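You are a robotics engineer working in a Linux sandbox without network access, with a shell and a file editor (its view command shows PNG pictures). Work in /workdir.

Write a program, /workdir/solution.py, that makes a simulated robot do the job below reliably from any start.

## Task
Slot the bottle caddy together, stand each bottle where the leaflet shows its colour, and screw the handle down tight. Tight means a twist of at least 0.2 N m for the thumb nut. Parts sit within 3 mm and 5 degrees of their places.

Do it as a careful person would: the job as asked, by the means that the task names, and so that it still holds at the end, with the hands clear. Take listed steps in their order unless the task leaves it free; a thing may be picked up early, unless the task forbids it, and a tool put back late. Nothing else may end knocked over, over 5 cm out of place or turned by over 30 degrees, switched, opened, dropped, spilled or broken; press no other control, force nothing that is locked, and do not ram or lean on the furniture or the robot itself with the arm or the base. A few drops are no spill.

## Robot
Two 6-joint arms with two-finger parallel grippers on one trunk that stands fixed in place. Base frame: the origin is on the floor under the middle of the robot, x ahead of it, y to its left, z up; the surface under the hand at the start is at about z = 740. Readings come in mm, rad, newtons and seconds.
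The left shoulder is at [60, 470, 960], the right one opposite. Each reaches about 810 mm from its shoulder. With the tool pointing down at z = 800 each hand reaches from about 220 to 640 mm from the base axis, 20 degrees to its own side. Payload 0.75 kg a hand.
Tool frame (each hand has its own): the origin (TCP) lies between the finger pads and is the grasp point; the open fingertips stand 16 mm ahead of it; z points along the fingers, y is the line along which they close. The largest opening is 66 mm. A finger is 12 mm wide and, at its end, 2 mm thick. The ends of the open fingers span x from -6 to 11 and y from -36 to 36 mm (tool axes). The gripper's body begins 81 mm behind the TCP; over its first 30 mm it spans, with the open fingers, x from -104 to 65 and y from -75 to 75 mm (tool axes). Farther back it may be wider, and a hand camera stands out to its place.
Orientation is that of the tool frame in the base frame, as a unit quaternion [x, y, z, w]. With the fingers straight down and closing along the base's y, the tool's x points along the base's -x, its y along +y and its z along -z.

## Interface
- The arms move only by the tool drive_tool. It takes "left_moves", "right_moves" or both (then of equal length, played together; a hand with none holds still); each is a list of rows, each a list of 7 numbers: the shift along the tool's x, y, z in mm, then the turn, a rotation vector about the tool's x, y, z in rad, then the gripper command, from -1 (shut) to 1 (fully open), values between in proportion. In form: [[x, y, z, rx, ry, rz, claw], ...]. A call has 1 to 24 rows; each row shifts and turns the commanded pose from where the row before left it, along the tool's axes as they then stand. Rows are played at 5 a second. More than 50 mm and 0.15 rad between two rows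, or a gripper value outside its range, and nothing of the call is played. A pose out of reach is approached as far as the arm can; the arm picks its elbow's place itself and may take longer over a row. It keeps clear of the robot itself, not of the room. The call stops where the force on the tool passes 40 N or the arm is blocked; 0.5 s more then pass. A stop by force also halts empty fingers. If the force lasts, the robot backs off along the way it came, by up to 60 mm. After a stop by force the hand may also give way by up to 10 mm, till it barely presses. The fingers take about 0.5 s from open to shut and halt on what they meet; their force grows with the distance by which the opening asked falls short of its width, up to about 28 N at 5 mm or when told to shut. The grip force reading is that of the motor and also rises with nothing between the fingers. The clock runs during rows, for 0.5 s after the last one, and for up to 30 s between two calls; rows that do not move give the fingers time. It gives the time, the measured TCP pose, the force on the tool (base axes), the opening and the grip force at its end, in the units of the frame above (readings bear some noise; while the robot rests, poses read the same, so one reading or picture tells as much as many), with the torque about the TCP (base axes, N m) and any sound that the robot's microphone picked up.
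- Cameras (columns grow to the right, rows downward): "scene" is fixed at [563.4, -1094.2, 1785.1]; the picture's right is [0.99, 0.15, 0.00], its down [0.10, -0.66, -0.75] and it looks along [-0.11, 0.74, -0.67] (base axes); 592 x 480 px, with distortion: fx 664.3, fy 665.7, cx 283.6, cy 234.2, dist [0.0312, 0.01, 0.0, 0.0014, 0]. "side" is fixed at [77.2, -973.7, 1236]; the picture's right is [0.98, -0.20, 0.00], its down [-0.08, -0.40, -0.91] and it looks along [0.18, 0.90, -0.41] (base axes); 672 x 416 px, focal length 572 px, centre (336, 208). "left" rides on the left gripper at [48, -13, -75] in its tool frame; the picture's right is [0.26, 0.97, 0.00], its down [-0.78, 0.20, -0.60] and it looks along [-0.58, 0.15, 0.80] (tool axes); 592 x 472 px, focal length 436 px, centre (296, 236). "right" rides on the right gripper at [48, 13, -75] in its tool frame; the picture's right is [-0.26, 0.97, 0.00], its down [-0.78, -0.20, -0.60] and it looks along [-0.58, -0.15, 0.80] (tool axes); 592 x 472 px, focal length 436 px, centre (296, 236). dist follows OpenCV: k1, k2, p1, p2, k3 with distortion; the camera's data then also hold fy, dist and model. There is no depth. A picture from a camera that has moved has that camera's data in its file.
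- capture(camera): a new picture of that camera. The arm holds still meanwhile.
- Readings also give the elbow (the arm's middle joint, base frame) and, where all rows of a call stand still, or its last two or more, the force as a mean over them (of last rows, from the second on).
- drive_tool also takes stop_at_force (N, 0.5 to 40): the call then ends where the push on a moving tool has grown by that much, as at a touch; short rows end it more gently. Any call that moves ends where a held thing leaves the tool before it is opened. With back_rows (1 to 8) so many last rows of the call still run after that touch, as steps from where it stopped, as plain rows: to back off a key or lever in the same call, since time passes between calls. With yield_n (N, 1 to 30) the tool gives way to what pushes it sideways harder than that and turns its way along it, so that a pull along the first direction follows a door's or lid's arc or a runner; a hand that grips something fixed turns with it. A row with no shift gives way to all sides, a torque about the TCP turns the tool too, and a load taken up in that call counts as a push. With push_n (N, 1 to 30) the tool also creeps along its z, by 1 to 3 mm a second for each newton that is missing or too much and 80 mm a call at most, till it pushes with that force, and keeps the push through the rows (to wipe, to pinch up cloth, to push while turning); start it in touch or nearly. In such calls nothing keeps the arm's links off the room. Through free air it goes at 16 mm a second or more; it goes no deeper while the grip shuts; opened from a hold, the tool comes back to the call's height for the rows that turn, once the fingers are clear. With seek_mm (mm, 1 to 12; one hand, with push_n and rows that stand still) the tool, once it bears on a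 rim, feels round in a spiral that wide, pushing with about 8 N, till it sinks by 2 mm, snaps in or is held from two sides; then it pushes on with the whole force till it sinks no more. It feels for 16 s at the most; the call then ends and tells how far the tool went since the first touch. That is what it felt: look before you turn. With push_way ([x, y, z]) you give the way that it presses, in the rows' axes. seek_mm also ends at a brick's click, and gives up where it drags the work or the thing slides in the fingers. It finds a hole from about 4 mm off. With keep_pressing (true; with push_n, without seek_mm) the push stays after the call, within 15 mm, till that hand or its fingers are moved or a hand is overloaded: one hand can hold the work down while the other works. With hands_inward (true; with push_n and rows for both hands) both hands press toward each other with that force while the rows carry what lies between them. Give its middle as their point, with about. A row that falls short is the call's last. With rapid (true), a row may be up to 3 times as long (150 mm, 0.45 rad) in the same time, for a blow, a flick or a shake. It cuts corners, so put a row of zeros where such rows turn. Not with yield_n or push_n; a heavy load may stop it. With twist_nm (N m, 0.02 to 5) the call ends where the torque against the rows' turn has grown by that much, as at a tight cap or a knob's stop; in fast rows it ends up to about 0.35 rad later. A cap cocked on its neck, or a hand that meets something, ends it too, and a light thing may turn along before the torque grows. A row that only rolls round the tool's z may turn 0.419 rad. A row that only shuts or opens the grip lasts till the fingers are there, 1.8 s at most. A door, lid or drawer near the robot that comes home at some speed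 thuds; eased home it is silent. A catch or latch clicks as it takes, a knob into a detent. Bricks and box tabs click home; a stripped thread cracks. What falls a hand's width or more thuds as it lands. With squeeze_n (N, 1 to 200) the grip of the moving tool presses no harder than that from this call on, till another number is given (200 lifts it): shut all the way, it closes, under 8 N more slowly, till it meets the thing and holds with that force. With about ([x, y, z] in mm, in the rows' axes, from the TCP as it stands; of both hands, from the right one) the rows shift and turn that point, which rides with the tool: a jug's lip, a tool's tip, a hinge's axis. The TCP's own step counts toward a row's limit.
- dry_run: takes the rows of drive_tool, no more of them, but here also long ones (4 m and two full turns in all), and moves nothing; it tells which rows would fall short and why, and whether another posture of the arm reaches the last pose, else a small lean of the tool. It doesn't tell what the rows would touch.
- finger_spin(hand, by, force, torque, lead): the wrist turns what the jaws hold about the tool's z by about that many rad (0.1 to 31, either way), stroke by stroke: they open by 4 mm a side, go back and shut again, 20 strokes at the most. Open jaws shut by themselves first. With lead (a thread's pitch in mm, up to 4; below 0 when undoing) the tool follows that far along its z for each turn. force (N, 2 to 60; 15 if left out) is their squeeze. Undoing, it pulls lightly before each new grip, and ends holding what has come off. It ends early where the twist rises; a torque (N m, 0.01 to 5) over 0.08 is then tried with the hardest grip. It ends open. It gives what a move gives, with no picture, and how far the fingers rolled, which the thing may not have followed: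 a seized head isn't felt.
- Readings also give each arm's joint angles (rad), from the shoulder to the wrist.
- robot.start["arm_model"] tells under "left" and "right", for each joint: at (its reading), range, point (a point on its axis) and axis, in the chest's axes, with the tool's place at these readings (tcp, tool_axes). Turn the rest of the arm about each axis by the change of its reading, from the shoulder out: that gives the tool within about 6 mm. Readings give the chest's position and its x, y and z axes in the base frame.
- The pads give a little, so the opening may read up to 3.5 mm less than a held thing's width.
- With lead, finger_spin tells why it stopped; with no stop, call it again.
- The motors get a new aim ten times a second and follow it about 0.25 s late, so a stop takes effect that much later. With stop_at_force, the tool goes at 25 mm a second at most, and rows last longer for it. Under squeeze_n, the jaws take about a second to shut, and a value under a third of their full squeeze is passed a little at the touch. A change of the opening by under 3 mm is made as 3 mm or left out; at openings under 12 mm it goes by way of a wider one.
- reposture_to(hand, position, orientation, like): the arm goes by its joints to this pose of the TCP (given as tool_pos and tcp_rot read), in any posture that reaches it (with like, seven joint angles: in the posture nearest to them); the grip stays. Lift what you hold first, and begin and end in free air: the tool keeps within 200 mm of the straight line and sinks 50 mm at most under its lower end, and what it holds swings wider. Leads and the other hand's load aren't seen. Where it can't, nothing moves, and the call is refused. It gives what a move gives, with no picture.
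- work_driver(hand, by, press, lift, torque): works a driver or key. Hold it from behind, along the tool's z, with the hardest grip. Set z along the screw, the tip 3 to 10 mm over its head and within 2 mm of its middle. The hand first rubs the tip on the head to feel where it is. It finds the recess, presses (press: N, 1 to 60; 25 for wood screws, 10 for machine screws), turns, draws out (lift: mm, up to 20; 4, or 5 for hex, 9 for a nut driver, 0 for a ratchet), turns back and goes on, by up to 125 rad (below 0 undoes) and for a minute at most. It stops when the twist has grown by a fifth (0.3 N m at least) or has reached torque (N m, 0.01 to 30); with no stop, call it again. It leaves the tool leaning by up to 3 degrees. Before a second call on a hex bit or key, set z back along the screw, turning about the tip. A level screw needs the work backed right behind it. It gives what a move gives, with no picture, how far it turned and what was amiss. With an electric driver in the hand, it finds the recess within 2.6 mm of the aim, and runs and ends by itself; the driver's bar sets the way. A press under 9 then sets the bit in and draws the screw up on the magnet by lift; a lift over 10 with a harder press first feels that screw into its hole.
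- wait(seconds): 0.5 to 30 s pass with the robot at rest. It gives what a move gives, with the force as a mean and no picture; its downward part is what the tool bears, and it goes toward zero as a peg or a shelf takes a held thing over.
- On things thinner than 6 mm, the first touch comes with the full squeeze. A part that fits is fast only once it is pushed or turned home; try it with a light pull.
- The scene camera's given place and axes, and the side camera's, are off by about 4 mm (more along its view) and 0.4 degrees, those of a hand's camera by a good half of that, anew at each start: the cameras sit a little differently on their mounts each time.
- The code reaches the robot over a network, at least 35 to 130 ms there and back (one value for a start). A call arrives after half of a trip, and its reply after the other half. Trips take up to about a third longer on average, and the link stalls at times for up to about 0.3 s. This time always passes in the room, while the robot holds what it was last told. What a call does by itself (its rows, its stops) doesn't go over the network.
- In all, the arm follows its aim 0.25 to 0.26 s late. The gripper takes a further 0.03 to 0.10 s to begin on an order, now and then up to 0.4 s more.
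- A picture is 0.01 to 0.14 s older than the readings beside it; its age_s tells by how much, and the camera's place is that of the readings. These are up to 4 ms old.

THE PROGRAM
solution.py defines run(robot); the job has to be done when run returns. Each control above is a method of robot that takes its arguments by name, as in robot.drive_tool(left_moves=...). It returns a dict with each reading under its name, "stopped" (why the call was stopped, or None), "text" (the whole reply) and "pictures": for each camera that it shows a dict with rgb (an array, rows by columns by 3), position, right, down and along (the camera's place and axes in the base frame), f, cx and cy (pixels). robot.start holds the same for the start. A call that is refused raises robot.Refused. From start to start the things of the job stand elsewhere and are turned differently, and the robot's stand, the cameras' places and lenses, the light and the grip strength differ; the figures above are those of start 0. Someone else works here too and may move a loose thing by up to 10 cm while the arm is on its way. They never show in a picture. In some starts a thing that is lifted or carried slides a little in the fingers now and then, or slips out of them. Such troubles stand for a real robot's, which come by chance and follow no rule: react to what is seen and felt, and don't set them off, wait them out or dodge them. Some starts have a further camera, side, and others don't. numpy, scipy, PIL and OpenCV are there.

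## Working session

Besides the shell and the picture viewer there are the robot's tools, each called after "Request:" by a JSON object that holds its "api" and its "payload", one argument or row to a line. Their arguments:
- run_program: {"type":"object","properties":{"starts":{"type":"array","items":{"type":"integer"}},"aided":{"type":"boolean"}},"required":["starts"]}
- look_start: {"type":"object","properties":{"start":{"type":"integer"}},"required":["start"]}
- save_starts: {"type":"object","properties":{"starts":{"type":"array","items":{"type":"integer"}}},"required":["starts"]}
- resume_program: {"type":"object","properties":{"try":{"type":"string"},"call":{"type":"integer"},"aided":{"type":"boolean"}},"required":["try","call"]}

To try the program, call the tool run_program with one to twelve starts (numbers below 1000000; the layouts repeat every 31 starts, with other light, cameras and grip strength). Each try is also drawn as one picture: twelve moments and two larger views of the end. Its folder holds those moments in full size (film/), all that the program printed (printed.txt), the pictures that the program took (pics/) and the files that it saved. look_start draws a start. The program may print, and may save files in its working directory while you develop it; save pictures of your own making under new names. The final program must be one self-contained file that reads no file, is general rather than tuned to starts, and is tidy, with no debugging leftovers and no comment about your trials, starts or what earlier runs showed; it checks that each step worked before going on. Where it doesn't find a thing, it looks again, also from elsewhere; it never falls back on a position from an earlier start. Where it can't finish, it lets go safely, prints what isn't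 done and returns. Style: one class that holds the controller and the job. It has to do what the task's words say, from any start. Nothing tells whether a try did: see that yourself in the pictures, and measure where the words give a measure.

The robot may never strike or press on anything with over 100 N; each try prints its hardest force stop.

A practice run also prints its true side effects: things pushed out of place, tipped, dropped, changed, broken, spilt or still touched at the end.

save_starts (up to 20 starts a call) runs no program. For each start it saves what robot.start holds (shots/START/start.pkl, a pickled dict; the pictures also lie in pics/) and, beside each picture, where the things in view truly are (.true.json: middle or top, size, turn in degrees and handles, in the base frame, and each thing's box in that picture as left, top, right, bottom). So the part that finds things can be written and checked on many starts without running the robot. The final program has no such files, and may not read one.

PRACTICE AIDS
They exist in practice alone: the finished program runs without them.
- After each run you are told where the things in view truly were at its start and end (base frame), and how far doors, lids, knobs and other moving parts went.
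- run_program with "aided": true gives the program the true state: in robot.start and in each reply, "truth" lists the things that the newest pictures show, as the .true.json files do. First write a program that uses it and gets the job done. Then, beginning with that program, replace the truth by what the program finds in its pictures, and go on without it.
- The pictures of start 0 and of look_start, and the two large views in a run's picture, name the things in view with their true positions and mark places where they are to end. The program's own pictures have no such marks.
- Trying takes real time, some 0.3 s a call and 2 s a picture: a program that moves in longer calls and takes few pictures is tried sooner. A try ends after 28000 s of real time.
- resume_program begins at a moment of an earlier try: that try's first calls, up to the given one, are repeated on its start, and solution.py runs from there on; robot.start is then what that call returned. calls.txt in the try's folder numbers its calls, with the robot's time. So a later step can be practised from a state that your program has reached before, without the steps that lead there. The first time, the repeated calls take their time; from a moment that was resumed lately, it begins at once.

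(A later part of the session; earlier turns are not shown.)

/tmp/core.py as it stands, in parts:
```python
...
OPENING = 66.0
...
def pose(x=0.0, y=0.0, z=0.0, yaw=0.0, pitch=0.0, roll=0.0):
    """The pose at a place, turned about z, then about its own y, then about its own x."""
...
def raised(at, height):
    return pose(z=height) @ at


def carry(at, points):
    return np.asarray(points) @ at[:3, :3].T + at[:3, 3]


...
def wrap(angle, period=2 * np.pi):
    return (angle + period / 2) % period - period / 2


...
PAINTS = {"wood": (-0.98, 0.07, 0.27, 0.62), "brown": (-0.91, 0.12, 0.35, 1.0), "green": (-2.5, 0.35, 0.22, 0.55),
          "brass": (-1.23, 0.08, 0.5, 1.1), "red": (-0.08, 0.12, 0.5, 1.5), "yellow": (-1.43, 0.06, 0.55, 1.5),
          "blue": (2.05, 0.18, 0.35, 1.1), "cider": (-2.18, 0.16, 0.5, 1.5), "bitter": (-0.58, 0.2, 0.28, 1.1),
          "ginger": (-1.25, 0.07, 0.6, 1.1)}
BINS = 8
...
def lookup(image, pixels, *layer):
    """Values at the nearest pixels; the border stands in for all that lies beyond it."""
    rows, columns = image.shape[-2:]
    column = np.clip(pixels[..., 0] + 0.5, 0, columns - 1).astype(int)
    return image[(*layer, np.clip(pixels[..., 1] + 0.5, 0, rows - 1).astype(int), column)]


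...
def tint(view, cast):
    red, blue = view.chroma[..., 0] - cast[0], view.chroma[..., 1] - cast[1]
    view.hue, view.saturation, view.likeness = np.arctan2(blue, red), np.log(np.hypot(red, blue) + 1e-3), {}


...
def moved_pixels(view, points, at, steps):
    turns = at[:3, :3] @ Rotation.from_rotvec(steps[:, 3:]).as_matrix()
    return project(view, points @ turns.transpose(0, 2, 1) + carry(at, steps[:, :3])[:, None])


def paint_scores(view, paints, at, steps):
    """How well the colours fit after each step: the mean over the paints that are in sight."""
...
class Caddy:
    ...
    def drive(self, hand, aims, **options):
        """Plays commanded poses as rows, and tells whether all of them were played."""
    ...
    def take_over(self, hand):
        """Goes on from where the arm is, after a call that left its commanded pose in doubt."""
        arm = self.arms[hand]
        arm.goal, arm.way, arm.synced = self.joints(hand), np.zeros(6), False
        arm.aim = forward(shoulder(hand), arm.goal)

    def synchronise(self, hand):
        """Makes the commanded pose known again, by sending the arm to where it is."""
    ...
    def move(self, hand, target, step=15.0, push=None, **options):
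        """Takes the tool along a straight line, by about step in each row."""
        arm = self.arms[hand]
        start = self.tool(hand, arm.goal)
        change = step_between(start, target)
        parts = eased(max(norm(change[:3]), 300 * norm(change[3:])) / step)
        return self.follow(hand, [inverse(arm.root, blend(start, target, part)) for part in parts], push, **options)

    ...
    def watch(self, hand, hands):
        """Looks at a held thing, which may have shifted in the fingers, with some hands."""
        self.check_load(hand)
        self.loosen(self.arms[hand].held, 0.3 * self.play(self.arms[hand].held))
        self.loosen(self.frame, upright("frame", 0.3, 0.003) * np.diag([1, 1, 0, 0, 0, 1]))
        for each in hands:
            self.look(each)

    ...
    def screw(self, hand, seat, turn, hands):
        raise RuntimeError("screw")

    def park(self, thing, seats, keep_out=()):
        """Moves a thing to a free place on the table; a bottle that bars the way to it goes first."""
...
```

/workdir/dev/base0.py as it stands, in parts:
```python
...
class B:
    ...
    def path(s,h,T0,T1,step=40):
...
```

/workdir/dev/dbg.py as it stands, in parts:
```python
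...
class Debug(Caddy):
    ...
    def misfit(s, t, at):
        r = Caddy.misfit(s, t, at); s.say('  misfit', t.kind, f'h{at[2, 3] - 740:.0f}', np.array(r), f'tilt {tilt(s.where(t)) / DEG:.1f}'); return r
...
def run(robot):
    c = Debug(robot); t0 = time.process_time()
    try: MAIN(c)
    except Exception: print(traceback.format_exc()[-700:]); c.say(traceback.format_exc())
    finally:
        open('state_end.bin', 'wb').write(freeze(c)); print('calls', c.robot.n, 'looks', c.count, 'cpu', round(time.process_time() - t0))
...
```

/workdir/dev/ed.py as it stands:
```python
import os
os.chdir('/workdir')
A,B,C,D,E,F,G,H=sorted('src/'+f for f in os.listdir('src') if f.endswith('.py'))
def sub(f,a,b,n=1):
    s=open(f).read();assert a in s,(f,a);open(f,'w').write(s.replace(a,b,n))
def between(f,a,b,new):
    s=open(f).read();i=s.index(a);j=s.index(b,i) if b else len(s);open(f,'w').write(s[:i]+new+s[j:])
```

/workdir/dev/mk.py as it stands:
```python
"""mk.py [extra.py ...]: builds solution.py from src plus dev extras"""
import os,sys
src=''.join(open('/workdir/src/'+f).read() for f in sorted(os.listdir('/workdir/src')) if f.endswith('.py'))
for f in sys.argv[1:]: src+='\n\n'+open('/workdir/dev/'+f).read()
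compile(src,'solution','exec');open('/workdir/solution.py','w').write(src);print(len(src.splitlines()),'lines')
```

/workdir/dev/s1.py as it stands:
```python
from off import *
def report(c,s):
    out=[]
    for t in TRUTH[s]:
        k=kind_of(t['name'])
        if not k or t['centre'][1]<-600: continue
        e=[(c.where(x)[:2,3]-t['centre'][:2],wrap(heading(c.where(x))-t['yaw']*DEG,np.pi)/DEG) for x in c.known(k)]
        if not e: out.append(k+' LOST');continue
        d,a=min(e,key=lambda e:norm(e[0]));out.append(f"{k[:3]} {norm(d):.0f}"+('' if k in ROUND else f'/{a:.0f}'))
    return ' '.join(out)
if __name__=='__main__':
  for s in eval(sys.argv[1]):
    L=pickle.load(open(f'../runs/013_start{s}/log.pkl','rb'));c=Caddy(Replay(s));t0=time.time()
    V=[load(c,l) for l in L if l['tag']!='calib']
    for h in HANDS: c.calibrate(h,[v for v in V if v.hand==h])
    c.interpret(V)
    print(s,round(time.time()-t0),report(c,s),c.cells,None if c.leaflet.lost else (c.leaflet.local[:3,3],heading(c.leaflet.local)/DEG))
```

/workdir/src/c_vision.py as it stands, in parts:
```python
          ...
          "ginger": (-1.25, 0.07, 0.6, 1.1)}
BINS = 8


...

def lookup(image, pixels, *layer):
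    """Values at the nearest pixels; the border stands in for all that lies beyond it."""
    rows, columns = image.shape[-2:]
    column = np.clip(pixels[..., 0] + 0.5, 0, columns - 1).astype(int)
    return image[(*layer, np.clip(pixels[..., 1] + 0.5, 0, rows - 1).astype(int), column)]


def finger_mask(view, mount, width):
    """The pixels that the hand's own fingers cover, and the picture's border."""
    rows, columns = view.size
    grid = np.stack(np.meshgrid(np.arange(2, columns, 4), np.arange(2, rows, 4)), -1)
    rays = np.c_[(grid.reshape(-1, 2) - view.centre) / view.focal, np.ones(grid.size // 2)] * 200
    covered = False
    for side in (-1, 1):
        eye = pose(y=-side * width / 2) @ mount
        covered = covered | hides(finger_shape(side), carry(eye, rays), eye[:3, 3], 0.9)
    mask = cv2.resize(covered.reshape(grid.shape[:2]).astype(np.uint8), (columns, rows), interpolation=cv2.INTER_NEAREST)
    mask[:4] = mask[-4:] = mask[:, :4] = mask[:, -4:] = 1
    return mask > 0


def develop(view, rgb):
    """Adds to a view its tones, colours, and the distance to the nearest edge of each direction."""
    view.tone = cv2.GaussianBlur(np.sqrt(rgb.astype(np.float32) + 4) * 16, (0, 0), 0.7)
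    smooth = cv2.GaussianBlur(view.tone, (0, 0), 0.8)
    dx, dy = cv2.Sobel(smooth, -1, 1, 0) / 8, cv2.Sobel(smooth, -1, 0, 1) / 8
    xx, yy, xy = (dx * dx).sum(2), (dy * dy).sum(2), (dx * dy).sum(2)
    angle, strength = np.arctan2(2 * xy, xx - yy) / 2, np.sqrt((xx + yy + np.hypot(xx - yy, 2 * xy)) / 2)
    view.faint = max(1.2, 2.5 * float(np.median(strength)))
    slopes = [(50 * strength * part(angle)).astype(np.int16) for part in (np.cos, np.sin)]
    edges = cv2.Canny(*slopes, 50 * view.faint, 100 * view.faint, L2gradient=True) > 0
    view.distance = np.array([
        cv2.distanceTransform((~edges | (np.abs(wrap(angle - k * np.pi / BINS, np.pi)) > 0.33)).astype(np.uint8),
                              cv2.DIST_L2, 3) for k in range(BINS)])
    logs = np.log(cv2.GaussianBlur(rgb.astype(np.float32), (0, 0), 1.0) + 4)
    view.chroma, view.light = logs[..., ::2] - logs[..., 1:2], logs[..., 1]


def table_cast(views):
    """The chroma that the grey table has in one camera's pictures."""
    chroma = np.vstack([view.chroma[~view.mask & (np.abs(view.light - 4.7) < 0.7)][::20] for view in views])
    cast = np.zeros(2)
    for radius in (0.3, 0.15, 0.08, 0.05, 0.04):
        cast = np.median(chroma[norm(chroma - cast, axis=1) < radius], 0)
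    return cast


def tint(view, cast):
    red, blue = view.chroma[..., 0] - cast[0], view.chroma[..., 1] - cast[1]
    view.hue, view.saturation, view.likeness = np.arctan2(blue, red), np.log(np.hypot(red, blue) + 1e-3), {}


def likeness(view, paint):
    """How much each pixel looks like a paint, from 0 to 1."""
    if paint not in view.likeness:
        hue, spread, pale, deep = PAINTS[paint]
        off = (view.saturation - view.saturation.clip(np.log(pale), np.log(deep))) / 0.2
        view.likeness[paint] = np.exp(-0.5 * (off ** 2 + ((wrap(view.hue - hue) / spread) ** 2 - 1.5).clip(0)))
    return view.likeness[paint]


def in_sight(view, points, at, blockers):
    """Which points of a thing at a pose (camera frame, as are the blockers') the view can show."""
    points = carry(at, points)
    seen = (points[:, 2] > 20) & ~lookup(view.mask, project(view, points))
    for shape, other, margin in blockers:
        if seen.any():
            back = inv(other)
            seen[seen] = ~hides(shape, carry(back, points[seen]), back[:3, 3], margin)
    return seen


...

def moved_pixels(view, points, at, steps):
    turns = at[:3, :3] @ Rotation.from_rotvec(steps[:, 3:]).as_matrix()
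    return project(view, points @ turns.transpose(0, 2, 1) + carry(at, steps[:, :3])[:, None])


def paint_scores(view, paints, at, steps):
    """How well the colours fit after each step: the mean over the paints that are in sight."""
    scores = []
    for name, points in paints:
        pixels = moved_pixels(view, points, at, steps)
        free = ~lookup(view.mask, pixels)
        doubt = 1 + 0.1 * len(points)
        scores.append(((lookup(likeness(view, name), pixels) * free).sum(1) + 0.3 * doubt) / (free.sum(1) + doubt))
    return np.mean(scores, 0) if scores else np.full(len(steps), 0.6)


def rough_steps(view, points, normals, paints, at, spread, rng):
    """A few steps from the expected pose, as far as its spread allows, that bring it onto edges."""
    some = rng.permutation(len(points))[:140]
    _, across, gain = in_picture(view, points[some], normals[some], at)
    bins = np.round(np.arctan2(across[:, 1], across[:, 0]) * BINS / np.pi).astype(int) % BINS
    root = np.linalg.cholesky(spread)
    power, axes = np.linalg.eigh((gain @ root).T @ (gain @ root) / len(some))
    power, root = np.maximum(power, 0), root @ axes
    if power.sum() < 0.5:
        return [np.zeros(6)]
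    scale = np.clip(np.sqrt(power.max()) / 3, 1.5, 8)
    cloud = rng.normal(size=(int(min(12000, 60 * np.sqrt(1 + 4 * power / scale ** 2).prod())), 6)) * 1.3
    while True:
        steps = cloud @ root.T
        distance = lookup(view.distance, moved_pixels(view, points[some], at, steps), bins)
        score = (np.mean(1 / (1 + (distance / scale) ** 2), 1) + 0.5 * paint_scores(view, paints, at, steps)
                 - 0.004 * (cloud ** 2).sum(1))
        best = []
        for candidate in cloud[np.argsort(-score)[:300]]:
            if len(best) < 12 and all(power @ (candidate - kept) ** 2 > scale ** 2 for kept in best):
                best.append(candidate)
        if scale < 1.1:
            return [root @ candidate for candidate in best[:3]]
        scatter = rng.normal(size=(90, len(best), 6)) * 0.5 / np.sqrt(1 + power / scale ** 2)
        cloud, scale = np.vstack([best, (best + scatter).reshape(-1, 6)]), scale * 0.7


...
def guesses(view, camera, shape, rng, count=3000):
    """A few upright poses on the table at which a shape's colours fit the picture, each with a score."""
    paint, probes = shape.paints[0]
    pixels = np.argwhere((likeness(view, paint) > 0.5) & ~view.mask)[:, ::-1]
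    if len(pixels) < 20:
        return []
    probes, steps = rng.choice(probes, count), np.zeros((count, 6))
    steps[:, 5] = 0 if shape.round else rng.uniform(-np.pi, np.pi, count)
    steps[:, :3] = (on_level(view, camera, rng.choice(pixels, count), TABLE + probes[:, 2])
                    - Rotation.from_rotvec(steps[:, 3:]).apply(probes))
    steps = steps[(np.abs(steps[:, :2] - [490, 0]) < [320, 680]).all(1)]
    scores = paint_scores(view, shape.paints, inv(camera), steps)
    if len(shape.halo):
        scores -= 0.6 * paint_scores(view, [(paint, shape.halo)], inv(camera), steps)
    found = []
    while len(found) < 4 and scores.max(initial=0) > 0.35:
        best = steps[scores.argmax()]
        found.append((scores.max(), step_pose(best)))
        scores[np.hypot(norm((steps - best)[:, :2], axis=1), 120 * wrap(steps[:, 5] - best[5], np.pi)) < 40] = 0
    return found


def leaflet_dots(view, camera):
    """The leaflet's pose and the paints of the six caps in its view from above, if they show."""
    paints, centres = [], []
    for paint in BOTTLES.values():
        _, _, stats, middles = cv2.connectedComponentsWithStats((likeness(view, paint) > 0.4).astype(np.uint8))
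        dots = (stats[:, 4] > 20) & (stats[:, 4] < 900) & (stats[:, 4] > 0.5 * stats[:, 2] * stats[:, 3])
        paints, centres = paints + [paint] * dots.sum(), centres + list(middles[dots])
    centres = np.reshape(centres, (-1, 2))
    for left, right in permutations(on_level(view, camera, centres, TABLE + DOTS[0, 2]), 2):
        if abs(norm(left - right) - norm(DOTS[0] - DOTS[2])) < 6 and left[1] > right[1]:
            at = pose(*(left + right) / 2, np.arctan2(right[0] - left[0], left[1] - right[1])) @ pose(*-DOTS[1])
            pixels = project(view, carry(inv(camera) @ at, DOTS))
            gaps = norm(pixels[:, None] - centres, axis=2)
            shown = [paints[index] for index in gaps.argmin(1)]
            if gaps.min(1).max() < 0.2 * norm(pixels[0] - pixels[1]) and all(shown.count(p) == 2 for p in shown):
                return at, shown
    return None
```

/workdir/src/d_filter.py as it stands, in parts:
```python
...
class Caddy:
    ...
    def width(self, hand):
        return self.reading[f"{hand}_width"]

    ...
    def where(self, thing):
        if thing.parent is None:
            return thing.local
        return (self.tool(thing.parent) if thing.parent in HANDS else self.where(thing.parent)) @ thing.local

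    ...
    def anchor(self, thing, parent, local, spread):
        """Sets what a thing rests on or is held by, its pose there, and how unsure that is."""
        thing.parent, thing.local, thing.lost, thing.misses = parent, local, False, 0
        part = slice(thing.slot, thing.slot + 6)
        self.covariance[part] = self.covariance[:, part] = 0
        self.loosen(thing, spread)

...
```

```bash
cd /workdir/dev; cat > /tmp/e.py <<'EOF'
from ed import *
sub(C,'''    view.distance = np.array([
        cv2.distanceTransform((~edges | (np.abs(wrap(angle - k * np.pi / BINS, np.pi)) > 0.33)).astype(np.uint8),
                              cv2.DIST_L2, 3) for k in range(BINS)])
    logs = np.log(cv2.GaussianBlur(rgb.astype(np.float32), (0, 0), 1.0) + 4)
    view.chroma, view.light = logs[..., ::2] - logs[..., 1:2], logs[..., 1]
''','''    blanks = [~edges | (np.abs(wrap(angle - k * np.pi / BINS, np.pi)) > 0.33) for k in range(BINS)]
    view.distance = np.array([cv2.convertScaleAbs(cv2.distanceTransform(blank.astype(np.uint8), cv2.DIST_L2, 3), alpha=4)
                              for blank in blanks])
    logs = np.log(cv2.GaussianBlur(rgb.astype(np.float32), (0, 0), 1.0) + 4)
    view.chroma, view.lit = (logs[..., ::2] - logs[..., 1:2]).astype(np.float16), np.abs(logs[..., 1] - 4.7) < 0.7
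''')
sub(C,'and the distance to the nearest edge of each direction.','and the quarter pixels to the nearest edge of each direction.')
sub(C,"view.chroma[~view.mask & (np.abs(view.light - 4.7) < 0.7)][::20]","view.chroma[~view.mask & view.lit][::20]")
sub(C,"    cast = np.zeros(2)\n","    cast, chroma = np.zeros(2), chroma.astype(float)\n")
between(C,'def tint(','def in_sight','''def tint(view, cast):
    """Gives each pixel its place in the tables of likeness."""
    red, blue = np.moveaxis(view.chroma - cast, 2, 0)
    hue, saturation = np.searchsorted(HUES[1:], np.arctan2(blue, red)), np.log(np.hypot(red, blue) + 1e-3)
    view.colour = (hue * len(SATURATIONS) + np.searchsorted(SATURATIONS[1:], saturation)).astype(np.uint16)


@cache
def likeness(paint):
    """How much each colour looks like a paint, from 0 to 1."""
    hue, spread, pale, deep = PAINTS[paint]
    off = (SATURATIONS - SATURATIONS.clip(np.log(pale), np.log(deep))) / 0.2
    return np.exp(-0.5 * (off ** 2 + ((wrap(HUES[:, None] - hue) / spread) ** 2 - 1.5).clip(0))).ravel()


''')
sub(C,'BINS = 8\n','HUES, SATURATIONS, BINS = np.linspace(-np.pi, np.pi, 600), np.linspace(-2.4, 1.2, 100), 8\n')
sub(C,'lookup(likeness(view, name), pixels)','likeness(name)[lookup(view.colour, pixels)]')
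sub(C,'(likeness(view, paint) > 0.5)','(likeness(paint) > 0.5)[view.colour]')
sub(C,'(likeness(view, paint) > 0.4).astype','(likeness(paint) > 0.4)[view.colour].astype')
sub(C,'''        distance = lookup(view.distance, moved_pixels(view, points[some], at, steps), bins)
        score = (np.mean(1 / (1 + (distance / scale) ** 2), 1) + 0.5 * paint_scores(view, paints, at, steps)
                 - 0.004 * (cloud ** 2).sum(1))
''','''        closeness = (1 / (1 + (np.arange(256) / 4 / scale) ** 2)).astype(np.float32)
        score = (closeness[lookup(view.distance, moved_pixels(view, points[some], at, steps), bins)].mean(1)
                 + 0.5 * paint_scores(view, paints, at, steps) - 0.004 * (cloud ** 2).sum(1))
''')
between(C,'def moved_pixels','def paint_scores','''def moved_pixels(view, points, at, steps):
    """The pixels of some points after each of many steps from a pose."""
    moves = np.concatenate([at[:3, :3] @ Rotation.from_rotvec(steps[:, 3:]).as_matrix(), carry(at, steps[:, :3])[..., None]], 2)
    x, y, z = moves.swapaxes(0, 1).astype(np.float32) @ np.c_[points, np.ones(len(points))].T.astype(np.float32)
    scale = np.float32(view.focal) / np.maximum(z, 1)
    return np.moveaxis([x * scale + np.float32(view.centre[0]), y * scale + np.float32(view.centre[1])], 0, -1)


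''')
between(C,'def lookup','def finger_mask','''def lookup(image, pixels, layer=0):
    """Values at the nearest pixels; the border stands in for all that lies beyond it."""
    rows, columns = image.shape[-2:]
    column, row = (np.clip(pixels[..., k] + 0.5, 0, size - 1).astype(np.int32) for k, size in enumerate((columns, rows)))
    return image.take((row + layer * rows) * columns + column)


''')
sub(C,'.astype(int) % BINS','.astype(np.int32) % BINS')
EOF
python /tmp/e.py 2>&1 || (cd /workdir/dev && PYTHONPATH=. python /tmp/e.py); cat > /tmp/p.py <<'EOF'
import cProfile,pstats,sys,runpy,resource
sys.argv=['s1.py','[1,4]'];sys.path.insert(0,'.')
cProfile.run("runpy.run_path('s1.py',run_name='__main__')",'/tmp/prof')
pstats.Stats('/tmp/prof').sort_stats('tottime').print_stats(14);print(resource.getrusage(0).ru_maxrss/1e3)
EOF
python /tmp/p.py | cut -c1-220 | grep -v '^$'
```

```text
Traceback (most recent call last):
  File "/tmp/e.py", line 1, in <module>
    from ed import *
ModuleNotFoundError: No module named 'ed'
1 19 fra 3/0 sid 2/1 sid 2/1 mid 2/1 cro 3/1 cro 3/1 bit 4 bit 9 cid 5 cid 5 gin 4 gin 2 han 4/1 nut 5 nut 5 sta 2/1 ['blue', 'yellow', 'red', 'red', 'yellow', 'blue'] (array([675.39, 445.72, 740.  ]), 1.806732076994375)
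4 18 fra 2/0 sid 4/-0 sid 4/-0 mid 3/-0 cro 3/-0 cro 4/-0 bit 3 bit 4 cid 5 cid 5 gin 4 gin 2 han 5/-0 nut 1 nut 3 sta 3/-0 ['blue', 'yellow', 'red', 'red', 'yellow', 'blue'] (array([614.67, 387.74, 740.  ]), 14.83485002
Sun Jan  3 14:11:55 2027    /tmp/prof
         12668312 function calls (12561163 primitive calls) in 39.788 seconds
   Ordered by: internal time
   List reduced from 2473 to 14 due to restriction <14>
   ncalls  tottime  percall  cumtime  percall filename:lineno(function)
    67718    4.982    0.000    7.760    0.000 /tmp/core.py:353(hides)
   502189    3.621    0.000    3.621    0.000 {method 'reduce' of 'numpy.ufunc' objects}
     5915    2.441    0.000    3.436    0.001 /tmp/core.py:520(moved_pixels)
     4450    1.887    0.000    3.687    0.001 /tmp/core.py:503(nearest_edges)
  1059258    1.787    0.000    1.787    0.000 /tmp/core.py:558(<genexpr>)
      379    1.233    0.003    8.949    0.024 /tmp/core.py:539(rough_steps)
    13350    1.101    0.000    1.101    0.000 {remap}
    14911    0.983    0.000    0.983    0.000 {method 'take' of 'numpy.ndarray' objects}
   121174    0.893    0.000    0.913    0.000 /tmp/core.py:66(carry)
      586    0.836    0.001    0.836    0.001 /tmp/core.py:78(wrap)
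      263    0.775    0.003    0.775    0.003 {method 'searchsorted' of 'numpy.ndarray' objects}
     4401    0.727    0.000   10.031    0.002 /tmp/core.py:469(in_sight)
388.424
```

```bash
cat /tmp/a.txt /tmp/b.txt | sort -n | cut -c1-330
```

```text
0 33s (486,37,161) P bitL25:1 P cidR0:0 P nutL30:11 P nutL0:0 DL(445,62,157) DR(362,4,115) DR(297,-31,85) midL20:6 sidL20:7 sidL0:2 croL23:12 croL23:8 cidR15:1 cidR15:1 bitR0:0 bitL15:2 ginR25:4 ginR0:2 hanL10:4 nutL0:2 P nutL15:3 nutR0:4  ok
1 25s (442,146,90) P bitL45:10 P ginL45:5 P nutL15:2 DL(410,96,107) DR(368,72,88) DL(347,-0,99) midL20:6 sidL10:6 sidL10:1 croL30:12 croL30:7 cidR25:2 cidR15:1 bitR15:2 bitL15:2 ginL15:3 ginR0:2 hanL10:2 P nutL30:5 nutR0:4 nutL0:2  ok
2 23s (479,170,121) P bitL35:4 P cidL15:1 DL(387,123,80) DL(334,41,104) midL0:5 sidL10:5 sidL10:1 croL30:12 croL30:7 cidL15:1 cidR25:2 bitL25:3 bitR35:4 ginR45:9 ginR45:10 hanL10:2 nutR0:3 nutL0:11  ok
3 10s (485,244,103) !slack-0.06 P ginL15:1 P P ginR35:4  FAIL can't move the nut aside @make_workplace/park/park
4 21s (441,127,79) P ginL45:9 P ginL25:2 P nutL0:3 DL(370,19,114) DR(328,-0,94) midL20:6 sidL10:6 sidL10:2 croL30:12 croL30:7 cidR25:1 cidR45:5 bitR15:1 bitR25:3 ginL15:3 ginL35:5 hanL10:2 nutR0:3 nutL0:2  ok
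5 41s (489,-119,76) P nutR15:2 P nutR15:1 DR(494,-95,76) DL(448,-98,96) DR(423,-80,84) DL(409,-81,90) DL(407,-56,91) DR(382,-41,80) midL30:13  FAIL no hand can take a side board to its place @fill
6 24s (510,-20,44) P nutR0:4 P nutR0:3 DL(394,-53,82) DL(374,-22,91) midL20:8 sidL30:10 sidL10:1 croL30:14 croL30:7 cidR25:2 cidR15:1 bitR15:1 bitR25:3 ginR35:7 ginR0:2 hanL20:3 nutR0:2 P nutR30:5 nutL0:5  ok
7 24s (458,-24,94) P cidR0:0 P nutL0:0 DR(432,-42,83) DL(362,9,110) DR(337,-3,98) midL20:6 sidL10:6 sidL10:1 croL30:12 croL30:7 cidR25:2 cidR15:1 bitR15:1 bitR25:3 ginR35:7 ginR0:2 hanL10:2 P nutL30:5 nutR0:4 nutL0:2  ok
8 12s (390,40,90) P ginR0:0 P cidL0:0 P nutL15:3 DR(315,-15,65) midL20:7 sidL30:12  FAIL no hand can take a side board to its place @fill
9 46s (508,-108,4) P cidR0:0 P nutR15:2 DR(490,-61,165) DR(446,-154,123) DR(454,-119,113) DR(425,-113,102) DR(398,-111,90) DR(394,-62,87)  FAIL no hand can take a middle board to its place @fill
10 39s (544,-16,14) P ginR35:3 P nutR15:4 P nutR0:6 DR(447,28,173) DR(459,-73,35) DL(436,4,64) DL(386,-7,83) midL20:8 sidL30:13 sidL10:1 croL30:11 croL23:9 cidR25:2 cidR25:2 bitR15:2 bitR35:4 ginR35:8 ginR15:3 P  FAIL can't move the handle aside @fill/park/park
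11 39s (549,-20,11) P ginL15:1 P cidR15:1 P ginR0:0 P nutL0:0 DL(453,73,158) DR(415,-27,117) DR(364,13,101) midL20:6 sidL10:6 sidL10:1 croL30:12 croL30:7 cidR35:3 cidR35:3 bitR15:3 bitR35:4 ginL15:3 ginR15:3 hanL10:2 P nutR45:12 nutR0:3 nutL0:3  ok
12 36s (580,-68,169) P ginR15:1 P cidR0:0 DR(402,-57,175) DR(352,-55,176) DR(341,-66,170) midL30:16 sidL10:5 sidR40:13 croL30:11 croL30:8 cidR15:1 cidR0:0 bitR25:3 bitR0:0 ginR15:3 ginR15:2 hanL30:5 nutR0:7 nutR0:4  ok
13 26s (471,-13,80) P ginL15:1 P nutR30:6 DR(457,-24,75) DL(390,20,104) midL20:6 sidL20:7 sidL10:1 croL30:13 croL30:7 cidR35:4 cidR25:2 bitR25:3 bitR35:5 ginL15:3 ginR15:5 P  FAIL can't move the handle aside @fill/park/park
14 30s (459,141,4) P ginL35:4 P bitR45:5 P nutR0:1 P nutL15:1 DL(515,57,46) DL(402,26,84) DL(377,9,96) midL20:7 sidL20:8 sidL10:1 croL30:12 croL30:7 cidR35:3 cidR25:2 bitR15:3 bitR35:6 ginL15:3 ginR45:10 hanL10:3 nutR0:2 nutL0:2  ok
15 36s (601,55,106) P ginR15:1 P nutR15:8 DL(571,63,117) DR(470,71,75) DL(459,23,74) DL(432,2,84) midL20:12  FAIL no hand can take a side board to its place @fill
16 28s (468,-35,76) P ginR0:0 P nutR0:1 P nutR30:4 DL(397,-34,107) DR(329,13,78) midL10:6 sidL20:7 sidL10:1 croL30:11 croL30:7 cidR25:2 cidR25:3 bitR15:1 bitR35:3 ginR35:6 ginR0:2 hanL10:4 P nutR30:4 nutL0:5 nutR0:2  ok
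17 40s (514,61,108) P cidL15:1 P ginL15:1 P cidR15:1 P nutL0:0 P nutL15:2 DL(505,49,114) P bitL45:12 P nutL0:1 DR(405,52,72) DL(336,4,100) midL10:7 sidL10:6 sidL0:3 croL30:12 croL30:7 cidL25:1 cidR15:1 bitR15:2 bitL25:4 ginL15:3 ginR0:2 hanL10:2 P nutL15:4 nutR0:5 nutL0:2  ok
18 22s (522,-112,42) P ginR0:0 P nutR15:5 DR(410,-139,25) P  FAIL can't move the nut aside @make_workplace/park/park
19 38s (443,38,88) P cidR0:0 P ginL35:3 P nutL0:1 DR(432,21,84) DL(405,21,96) DR(361,-10,77) DL(333,-13,89) midL20:6 sidL20:7 sidL10:1 croL30:11 croL30:7 cidR25:1 cidR15:1 bitR15:1 bitR25:2 ginL15:3 ginR15:3 hanL20:5 nutL0:2 P nutL15:5 nutR0:4  ok
20 33s (431,-19,155) P nutL0:3 DR(411,-61,135) DL(400,44,114) DR(369,-1,96) midL20:7 sidL20:8 sidL10:1 croL30:12 croL30:7 cidR25:2 cidR15:2 bitR15:2 bitR35:4 ginR45:8 ginR0:3 hanL20:3 P nutL30:5 nutR0:5 nutL0:2  ok
21 32s (501,1,16) P ginR25:2 P nutR0:1 DR(457,-87,40) DL(357,-64,81) DL(337,-33,91) midL20:7 sidL30:9 sidL10:1 croL30:14 croL30:7 cidR15:1 cidR15:1 bitR0:1 bitR25:2 ginR35:5 ginR0:2 hanL20:4 nutR0:2 nutL0:2  ok
22 30s (471,131,112) P nutL15:8 DL(442,167,117) DL(412,175,106) DL(399,170,112) midL0:5 sidL10:5 sidL10:1 croL30:12 croL30:7 P cidR25:1 cidL35:3 P cidR15:1 cidL35:3 P bitR15:1 bitL35:3 P bitR45:9 bitL25:5 ginL45:12 ginR45:13 hanL10:2 nutL0:9 P nutL30:3 nutL0:3  ok
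23 51s (597,-43,12) P ginR15:1 P nutR15:2 DR(469,-52,7) P cidR15:1 DR(455,-65,12) DR(452,-52,6) DR(429,-48,3) DR(439,-75,172) DR(586,-64,143) P bitR45:5  FAIL no hand can take a middle board to its place @fill
24 33s (529,130,4) P ginL35:5 P cidL35:3 P ginL15:1 P nutL0:0 DL(473,15,39) DL(372,37,81) midL20:6 sidL20:8 sidL10:1 croL30:11 croL30:7 cidL25:1 cidR25:4 bitR15:3 bitR35:6 ginL15:3 ginL25:3 hanL10:2 nutL0:2 nutR0:3  ok
25 35s (549,-40,175) P bitR0:0 P ginL0:0 P cidR0:0 P nutL15:1 DL(443,67,148) DR(334,52,108) DR(324,13,100) midL10:6 sidL10:5 sidL10:2 croL30:12 croL30:7 cidR25:2 cidR15:1 bitR15:2 bitR25:3 ginL0:2 ginR0:2 hanL10:2 P nutL15:3 nutR0:5 P nutL15:1 nutL0:2  ok
26 40s (488,69,164) P bitR25:1 P nutL30:3 P nutL30:10 DL(451,-32,24) P ginR0:0 DL(423,36,55) P cidR0:0 DR(441,15,66) DL(392,-22,83) midL20:11  FAIL no hand can take a side board to its place @fill
27 32s (540,119,165) P nutL0:0 DL(516,122,166) DL(467,126,169) DL(423,167,6) midL0:5 sidL10:5 sidL10:1 croL30:11 croL30:7 P cidR45:10 cidL35:3 P cidR25:2 cidL35:3 P bitR25:2 bitL35:5 bitR45:20  FAIL the right arm finds no clear way @fill/deliver/travel
28 39s (535,34,171) P cidR0:0 P cidR0:0 P ginL45:6 P nutL15:9 P nutL30:18 DL(437,-60,24) DL(446,27,51) DL(364,3,78) midL20:7 sidL30:10 sidL10:1 croL30:11 croL15:9 cidR25:2 cidR25:3 bitR15:1 bitR35:4 ginL15:3 ginR15:2 P  FAIL can't move the handle aside @fill/park/park
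29 25s (435,27,96) P ginL35:3 DR(415,-5,87) DL(369,28,105) midL10:6 sidL10:5 sidL10:1 croL30:12 croL30:7 cidR35:3 cidR25:2 bitR25:3  FAIL the right arm finds no clear way @fill/deliver/travel
30 39s (503,-15,20) P ginR0:0 P nutR0:0 P nutR30:9 DR(486,-47,30) DL(375,-34,69) DL(350,-23,81) midL20:8 sidL30:11 sidL10:1 croL30:11 croL30:7 cidR25:1 cidR15:1 bitR0:1 bitR25:3 ginR35:5 ginR0:2 hanL20:3 P nutR30:4 nutL0:5 nutR0:2  ok
```

View /workdir/view/lay0.png

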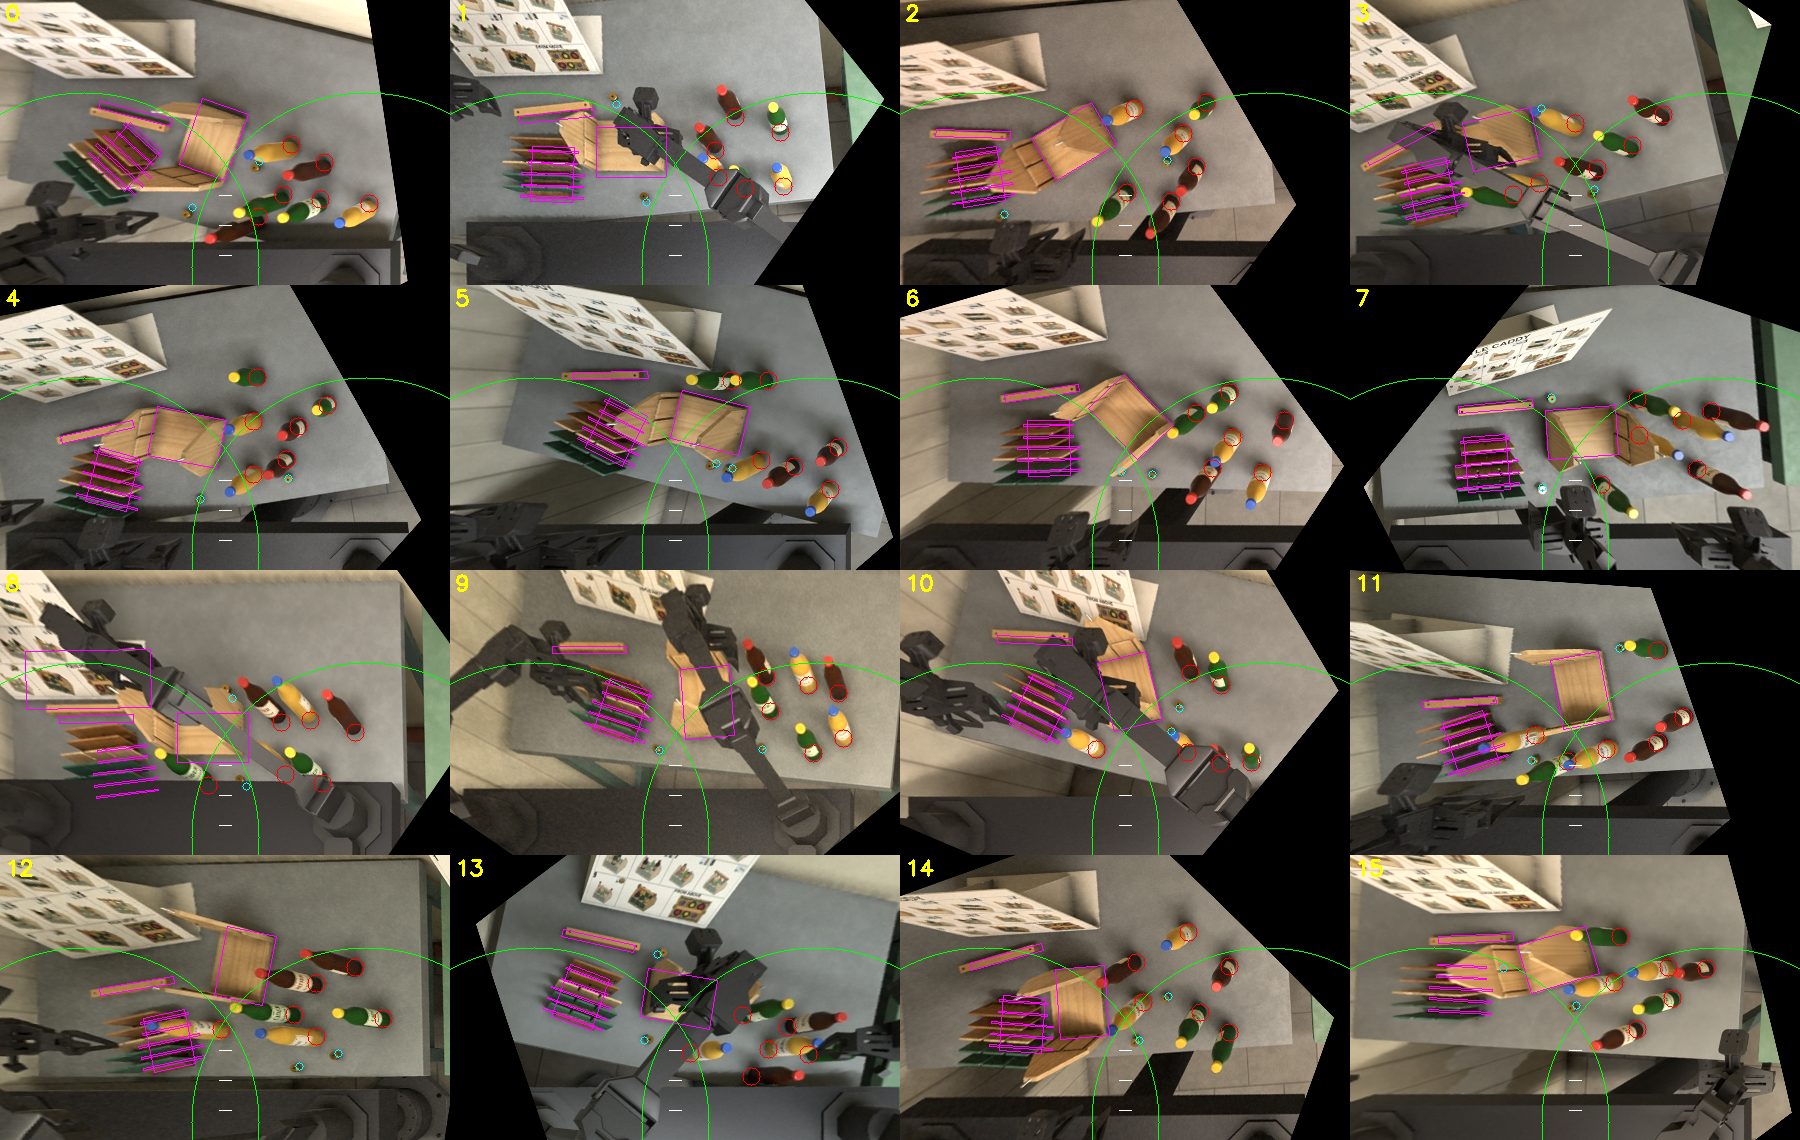

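```bash
cd /workdir/dev; cat > /tmp/e.py <<'EOF'
from ed import *
between(H,'    def screw(','    def park(','''    def screw(self, hand, seat, turn, hands):
        """Sets a held nut on its stud and spins it down until it is tight."""
        arm, nut = self.arms[hand], self.arms[hand].held
        self.move(hand, raised(self.where(seat) @ turn, 9) @ inv(nut.local), 3, push=np.zeros(3))
        self.watch(hand, hands)
        self.misfit(nut, self.where(seat))
        self.drive(hand, [arm.aim] * 2, push_n=8, seek_mm=3, push_way=(-arm.aim[2, :3]).tolist())
        self.take_over(hand)
        self.watch(hand, hands)
        self.misfit(nut, self.where(seat))
        arm.held = None
        for _ in range(4):
            self.reading = self.robot.finger_spin(hand=hand, by=31, force=15, torque=0.35, lead=1)
            if "twist" in self.reading["text"]:
                break
        self.take_over(hand)
        self.anchor(nut, None, self.where(seat), 0)
        arm.claw = 2 * self.width(hand) / OPENING - 1
        self.synchronise(hand)

''')
EOF
PYTHONPATH=. python /tmp/e.py; python mk.py dbg.py
```

```text
1764 lines
```

Request:
{"api": "run_program", "payload": {
  "starts": [2,4],
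  "aided": true
}}

```text
start 2: the program ran to its end; ended at 177 s after 88 calls; force stops 0; side effects: hb stubby bitter is still touched; picture: runs/016_start2/film.png
truly, at the start (base frame, mm): caddy frame middle [479.0, 170.0, 834.0], turned -59.0 degrees; side board middle [286.0, 471.0, 779.0], turned -81.0 degrees; side board middle [323.0, 477.0, 779.0], turned -81.0 degrees; middle board middle [361.0, 483.0, 779.0], turned -81.0 degrees; cross board middle [398.0, 489.0, 779.0], turned -81.0 degrees; cross board middle [436.0, 495.0, 779.0], turned -81.0 degrees; bitter stubby bottle middle [277.0, -155.0, 812.0], turned -8.0 degrees; bitter stubby bottle middle [395.0, -239.0, 812.0], turned -18.0 degrees; cider stubby bottle middle [607.0, -273.0, 812.0], turned -109.0 degrees; cider stubby bottle middle [310.0, -7.0, 812.0], turned 5.0 degrees; ginger stubby bottle middle [505.0, -194.0, 812.0], turned 7.0 degrees; ginger stubby bottle middle [590.0, -32.0, 812.0], turned 40.0 degrees; handle bar middle [503.0, 506.0, 747.0], turned -92.0 degrees; thumb nut middle [234.0, 403.0, 747.0], turned 140.0 degrees; thumb nut middle [415.0, -143.0, 747.0], turned -121.0 degrees; board stand middle [361.0, 483.0, 751.0], turned -81.0 degrees
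truly, at the end (base frame, mm): caddy frame middle [479.0, 170.0, 834.0], turned -59.0 degrees; side board middle [286.0, 471.0, 779.0], turned -81.0 degrees; side board middle [323.0, 477.0, 779.0], turned -81.0 degrees; middle board middle [361.0, 483.0, 779.0], turned -81.0 degrees; cross board middle [398.0, 489.0, 779.0], turned -81.0 degrees; cross board middle [436.0, 495.0, 779.0], turned -81.0 degrees; bitter stubby bottle middle [302.0, -122.0, 815.0], turned -3.0 degrees; bitter stubby bottle middle [395.0, -239.0, 812.0], turned -18.0 degrees; cider stubby bottle middle [607.0, -273.0, 812.0], turned -109.0 degrees; cider stubby bottle middle [581.0, 315.0, 812.0], turned 50.0 degrees; ginger stubby bottle middle [505.0, -194.0, 812.0], turned 7.0 degrees; ginger stubby bottle middle [590.0, -32.0, 812.0], turned 40.0 degrees; handle bar middle [503.0, 506.0, 747.0], turned -92.0 degrees; thumb nut middle [234.0, 403.0, 747.0], turned 140.0 degrees; thumb nut middle [415.0, -143.0, 747.0], turned -121.0 degrees
)(s, *a, **k)
             ~~~~~~~~~~~~~~~~~~~~^^^^^^^^^^^^
  File "solution.py", line 1613, in park
    self.deliver(plan.hand, spot, plan.turn)
    ~~~~~~~~~~~~^^^^^^^^^^^^^^^^^^^^^^^^^^^^
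  File "solution.py", line 1752, in method
    try: r = getattr(Caddy, name)(s, *a, **k)
             ~~~~~~~~~~~~~~~~~~~~^^^^^^^^^^^^
  File "solution.py", line 1561, in deliver
    self.travel(hand, raised(self.where(seat) @ turn, seat.entry) @ inv(thing.local))
    ~~~~~~~~~~~^^^^^^^^^^^^^^^^^^^^^^^^^^^^^^^^^^^^^^^^^^^^^^^^^^^^^^^^^^^^^^^^^^^^^^
  File "solution.py", line 1231, in travel
    raise RuntimeError(f"the {hand} arm was stopped on its way")
RuntimeError: the left arm was stopped on its way

calls 88 looks 36 cpu 41

start 4: the program ran to its end; ended at 185 s after 120 calls; force stops 0; side effects: hb stubby ginger is still touched; picture: runs/016_start4/film.png
truly, at the start (base frame, mm): caddy frame middle [441.0, 127.0, 834.0], turned -101.0 degrees; side board middle [227.0, 393.0, 779.0], turned -104.0 degrees; side board middle [264.0, 384.0, 779.0], turned -104.0 degrees; middle board middle [301.0, 374.0, 779.0], turned -104.0 degrees; cross board middle [338.0, 365.0, 779.0], turned -104.0 degrees; cross board middle [375.0, 356.0, 779.0], turned -104.0 degrees; bitter stubby bottle middle [367.0, -205.0, 812.0], turned 100.0 degrees; bitter stubby bottle middle [478.0, -244.0, 812.0], turned -34.0 degrees; cider stubby bottle middle [549.0, -341.0, 812.0], turned 87.0 degrees; cider stubby bottle middle [642.0, -108.0, 812.0], turned -162.0 degrees; ginger stubby bottle middle [495.0, -94.0, 812.0], turned 154.0 degrees; ginger stubby bottle middle [320.0, -96.0, 812.0], turned 140.0 degrees; handle bar middle [460.0, 425.0, 747.0], turned 103.0 degrees; thumb nut middle [236.0, 83.0, 747.0], turned 137.0 degrees; thumb nut middle [306.0, -211.0, 747.0], turned -15.0 degrees; board stand middle [301.0, 374.0, 751.0], turned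 -104.0 degrees
truly, at the end (base frame, mm): caddy frame middle [441.0, 127.0, 834.0], turned -101.0 degrees; side board middle [227.0, 393.0, 779.0], turned -104.0 degrees; side board middle [264.0, 384.0, 779.0], turned -104.0 degrees; middle board middle [301.0, 374.0, 779.0], turned -104.0 degrees; cross board middle [338.0, 365.0, 779.0], turned -104.0 degrees; cross board middle [375.0, 356.0, 779.0], turned -104.0 degrees; bitter stubby bottle middle [367.0, -205.0, 812.0], turned 100.0 degrees; bitter stubby bottle middle [478.0, -244.0, 812.0], turned -34.0 degrees; cider stubby bottle middle [549.0, -341.0, 812.0], turned 87.0 degrees; cider stubby bottle middle [642.0, -108.0, 812.0], turned -162.0 degrees; ginger stubby bottle middle [586.0, -214.0, 812.0], turned 139.0 degrees; ginger stubby bottle middle [561.0, 344.0, 823.0], turned -155.0 degrees; handle bar middle [460.0, 425.0, 747.0], turned 103.0 degrees; thumb nut middle [236.0, 83.0, 747.0], turned 137.0 degrees; thumb nut middle [306.0, -211.0, 747.0], turned -15.0 degrees; leaflet middle [705.0, 418.0, 873.0], turned -75.0 degrees
^^^^^^^^^
  File "solution.py", line 1752, in method
    try: r = getattr(Caddy, name)(s, *a, **k)
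             ~~~~~~~~~~~~~~~~~~~~^^^^^^^^^^^^
  File "solution.py", line 1613, in park
    self.deliver(plan.hand, spot, plan.turn)
    ~~~~~~~~~~~~^^^^^^^^^^^^^^^^^^^^^^^^^^^^
  File "solution.py", line 1752, in method
    try: r = getattr(Caddy, name)(s, *a, **k)
             ~~~~~~~~~~~~~~~~~~~~^^^^^^^^^^^^
  File "solution.py", line 1569, in deliver
    self.lower(hand, seat, turn, hands)
    ~~~~~~~~~~^^^^^^^^^^^^^^^^^^^^^^^^^
  File "solution.py", line 1555, in lower
    raise RuntimeError(f"the {thing.kind} does not go into its place")
RuntimeError: the ginger does not go into its place

calls 120 looks 52 cpu 42
```

```bash
cd /workdir/runs; sed -n '/MAKE_WORK/,$p' 016_start2/log.txt | sed 's/[a-z]* joints allow a turn about.*\]//' | cut -c1-260 | head -90
```

```text
[61] MAKE_WORKPLACE
[61] PARK cider[309.7  -4.6 740.2]  
[61] PICK cider120 left lean15 cost1 at[309.7  -4.6]
[62]     drive_ r 15  t134 [ 245.1 -443.8 1100.8] F [2.  0.2 0.9] Mz 0.0 w 65.9  
[63]     drive_ l 2  t135 [ 252.   446.1 1099.8] F [2.4 0.5 1.1] Mz 0.0 w 48.0  
[64]     drive_ l 16  t139 [297.6  -3.3 935.5] F [-1.7  4.1  0.5] Mz -0.01 w 48.0  
[65]   look#28 l fra76/88 cid60/71 cid73/66 bit44/79 gin68/87 nut60/92 | moved []
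[66]     drive_ l 9  t142 [307.1  -7.6 882.1] F [ 0.5 -0.1  2.4] Mz -0.03 w 48.0  
[67]     drive_ l 2  t144 [307.3  -7.6 881.7] F [-0.2  1.9  1.3] Mz 0.01 w 27.0  
[68]     drive_ l 7  t146 [306.   -7.1 910. ] F [-0.4 -0.7 -6.2] Mz 0.01 w 27.0  
[68] pick -> True
[68] DELIVER left cider[580. 320. 740.] 
[69]   look#29 l cid54/75 fra75/88 cid61/76 bit55/60 gin64/85 | moved ['cid[ 2.4 -1.3 -0.2  0.4 -0.3 -0. ]']
[70]     drive_ l 11  t149 [444.  151.5 958.5] F [ 3.7 -2.2 -4.4] Mz 0.0 w 27.0  
[71]     drive_ l 11  t152 [578.7 315.7 918.4] F [-4.3  1.  -3.2] Mz 0.0 w 27.0  
[72]     drive_ l 6  t154 [579.8 315.6 894.5] F [-1.  -0.6 -2.8] Mz 0.0 w 27.0  
[73]   look#30 l cid58/80 | moved ['cid[ 0.1 -0.5  0.4 -0.5 -0.2  0. ]']
[73]   misfit cider h12 [2.3 0.3] tilt 0.5
[74]     drive_ l 2  t155 [581.1 317.5 893.7] F [-4.7  1.2 -4.8] Mz 0.01 w 27.0  
[75]   look#31 l cid58/80 | moved ['cid[-0.5  0.2  0.1  0.1  0.3 -0. ]']
[75]   misfit cider h12 [ 1.6 -0.2] tilt 0.3
[76]     drive_ l 5  t158 [580.8 317.4 880.8] F [-2.1  1.4 -0.5] Mz 0.05 w 27.0  
[77]   look#32 l cid57/81 | moved ['cid[-0.2  0.  -0.   0.   0.1  0. ]']
[77]   misfit cider h0 [ 0.8 -1.3] tilt 0.1
[78]     drive_ l 2  t159 [581.7 317.  881.1] F [ 1.8 -0.6  1.6] Mz 0.02 w 48.0  
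[79]     drive_ l 7  t161 [583.2 316.3 923.4] F [ 0.3 -0.5 -1.9] Mz 0.0 w 48.0  
[80]   look#33 l cid61/52 | moved []
[80] deliver -> True
[80] PARK bitter[ 278.6 -153.7  740.2]  
[80] PICK bitter126 left lean35 cost3 at[ 278.6 -153.7]
[81]     drive_ l 10  t165 [456.5  89.8 968.1] F [ 2.7 -3.6  0.3] Mz 0.02 w 48.0  
[82]     drive_ l 10  t168 [ 268.  -128.8  934.7] F [-0.9  3.5  0.5] Mz -0.05 w 48.0  
[83]   look#34 l cid60/60 bit58/81 bit55/87 gin70/87 | moved []
[84]     drive_ l 9  t171 [ 280.4 -158.1  887.7] F [-1.6  5.1  0.4] Mz -0.01 w 48.0  
[85]     drive_ l 2  t172 [ 279.5 -158.7  887.8] F [-0.3  0.1  0.6] Mz -0.04 w 27.2  
[86]     drive_ l 7  t174 [ 275.1 -154.2  899.4] F [ 1.4 -4.7 -7.6] Mz 0.03 w 27.0  
[86] pick -> True
[86] DELIVER left bitter[560. 420. 740.] 
[87]   look#35 l bit46/87 cid62/60 bit54/60 gin65/60 | moved ['bit[-0.8 -2.3  0.2 -3.  -0.   0. ]']
[88]     drive_ l 20  t177 [ 305.  -128.8  888.1] F [-0.2 -1.2 -3.6] Mz 0.01 w 27.2 STOP stopped in row 5 (left hand): the arm was blocked; the commanded pose is now the measured one  | stops so far: 1 | stopped in row 5 (left hand): the arm was blocked; the c
[88] deliver RAISED the left arm was stopped on its way
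[88] park RAISED the left arm was stopped on its way
[88] make_workplace RAISED the left arm was stopped on its way
[88] Traceback (most recent call last):
  File "solution.py", line 1760, in run
    try: MAIN(c)
         ~~~~^^^
  File "solution.py", line 1764, in <lambda>
    MAIN = lambda c: c.work()
                     ~~~~~~^^
  File "solution.py", line 1678, in work
    self.make_workplace()
    ~~~~~~~~~~~~~~~~~~~^^
  File "solution.py", line 1752, in method
    try: r = getattr(Caddy, name)(s, *a, **k)
             ~~~~~~~~~~~~~~~~~~~~^^^^^^^^^^^^
  File "solution.py", line 1651, in make_workplace
    self.park(thing, self.open_seats(thing.kind), zone)
    ~~~~~~~~~^^^^^^^^^^^^^^^^^^^^^^^^^^^^^^^^^^^^^^^^^^
  File "solution.py", line 1752, in method
    try: r = getattr(Caddy, name)(s, *a, **k)
             ~~~~~~~~~~~~~~~~~~~~^^^^^^^^^^^^
  File "solution.py", line 1613, in park
    self.deliver(plan.hand, spot, plan.turn)
    ~~~~~~~~~~~~^^^^^^^^^^^^^^^^^^^^^^^^^^^^
  File "solution.py", line 1752, in method
    try: r = getattr(Caddy, name)(s, *a, **k)
             ~~~~~~~~~~~~~~~~~~~~^^^^^^^^^^^^
  File "solution.py", line 1561, in deliver
    self.travel(hand, raised(self.where(seat) @ turn, seat.entry) @ inv(thing.local))
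    ~~~~~~~~~~~^^^^^^^^^^^^^^^^^^^^^^^^^^^^^^^^^^^^^^^^^^^^^^^^^^^^^^^^^^^^^^^^^^^^^^
  File "solution.py", line 1231, in travel
    raise RuntimeError(f"the {hand} arm was stopped on its way")
RuntimeError: the left arm was stopped on its way
```

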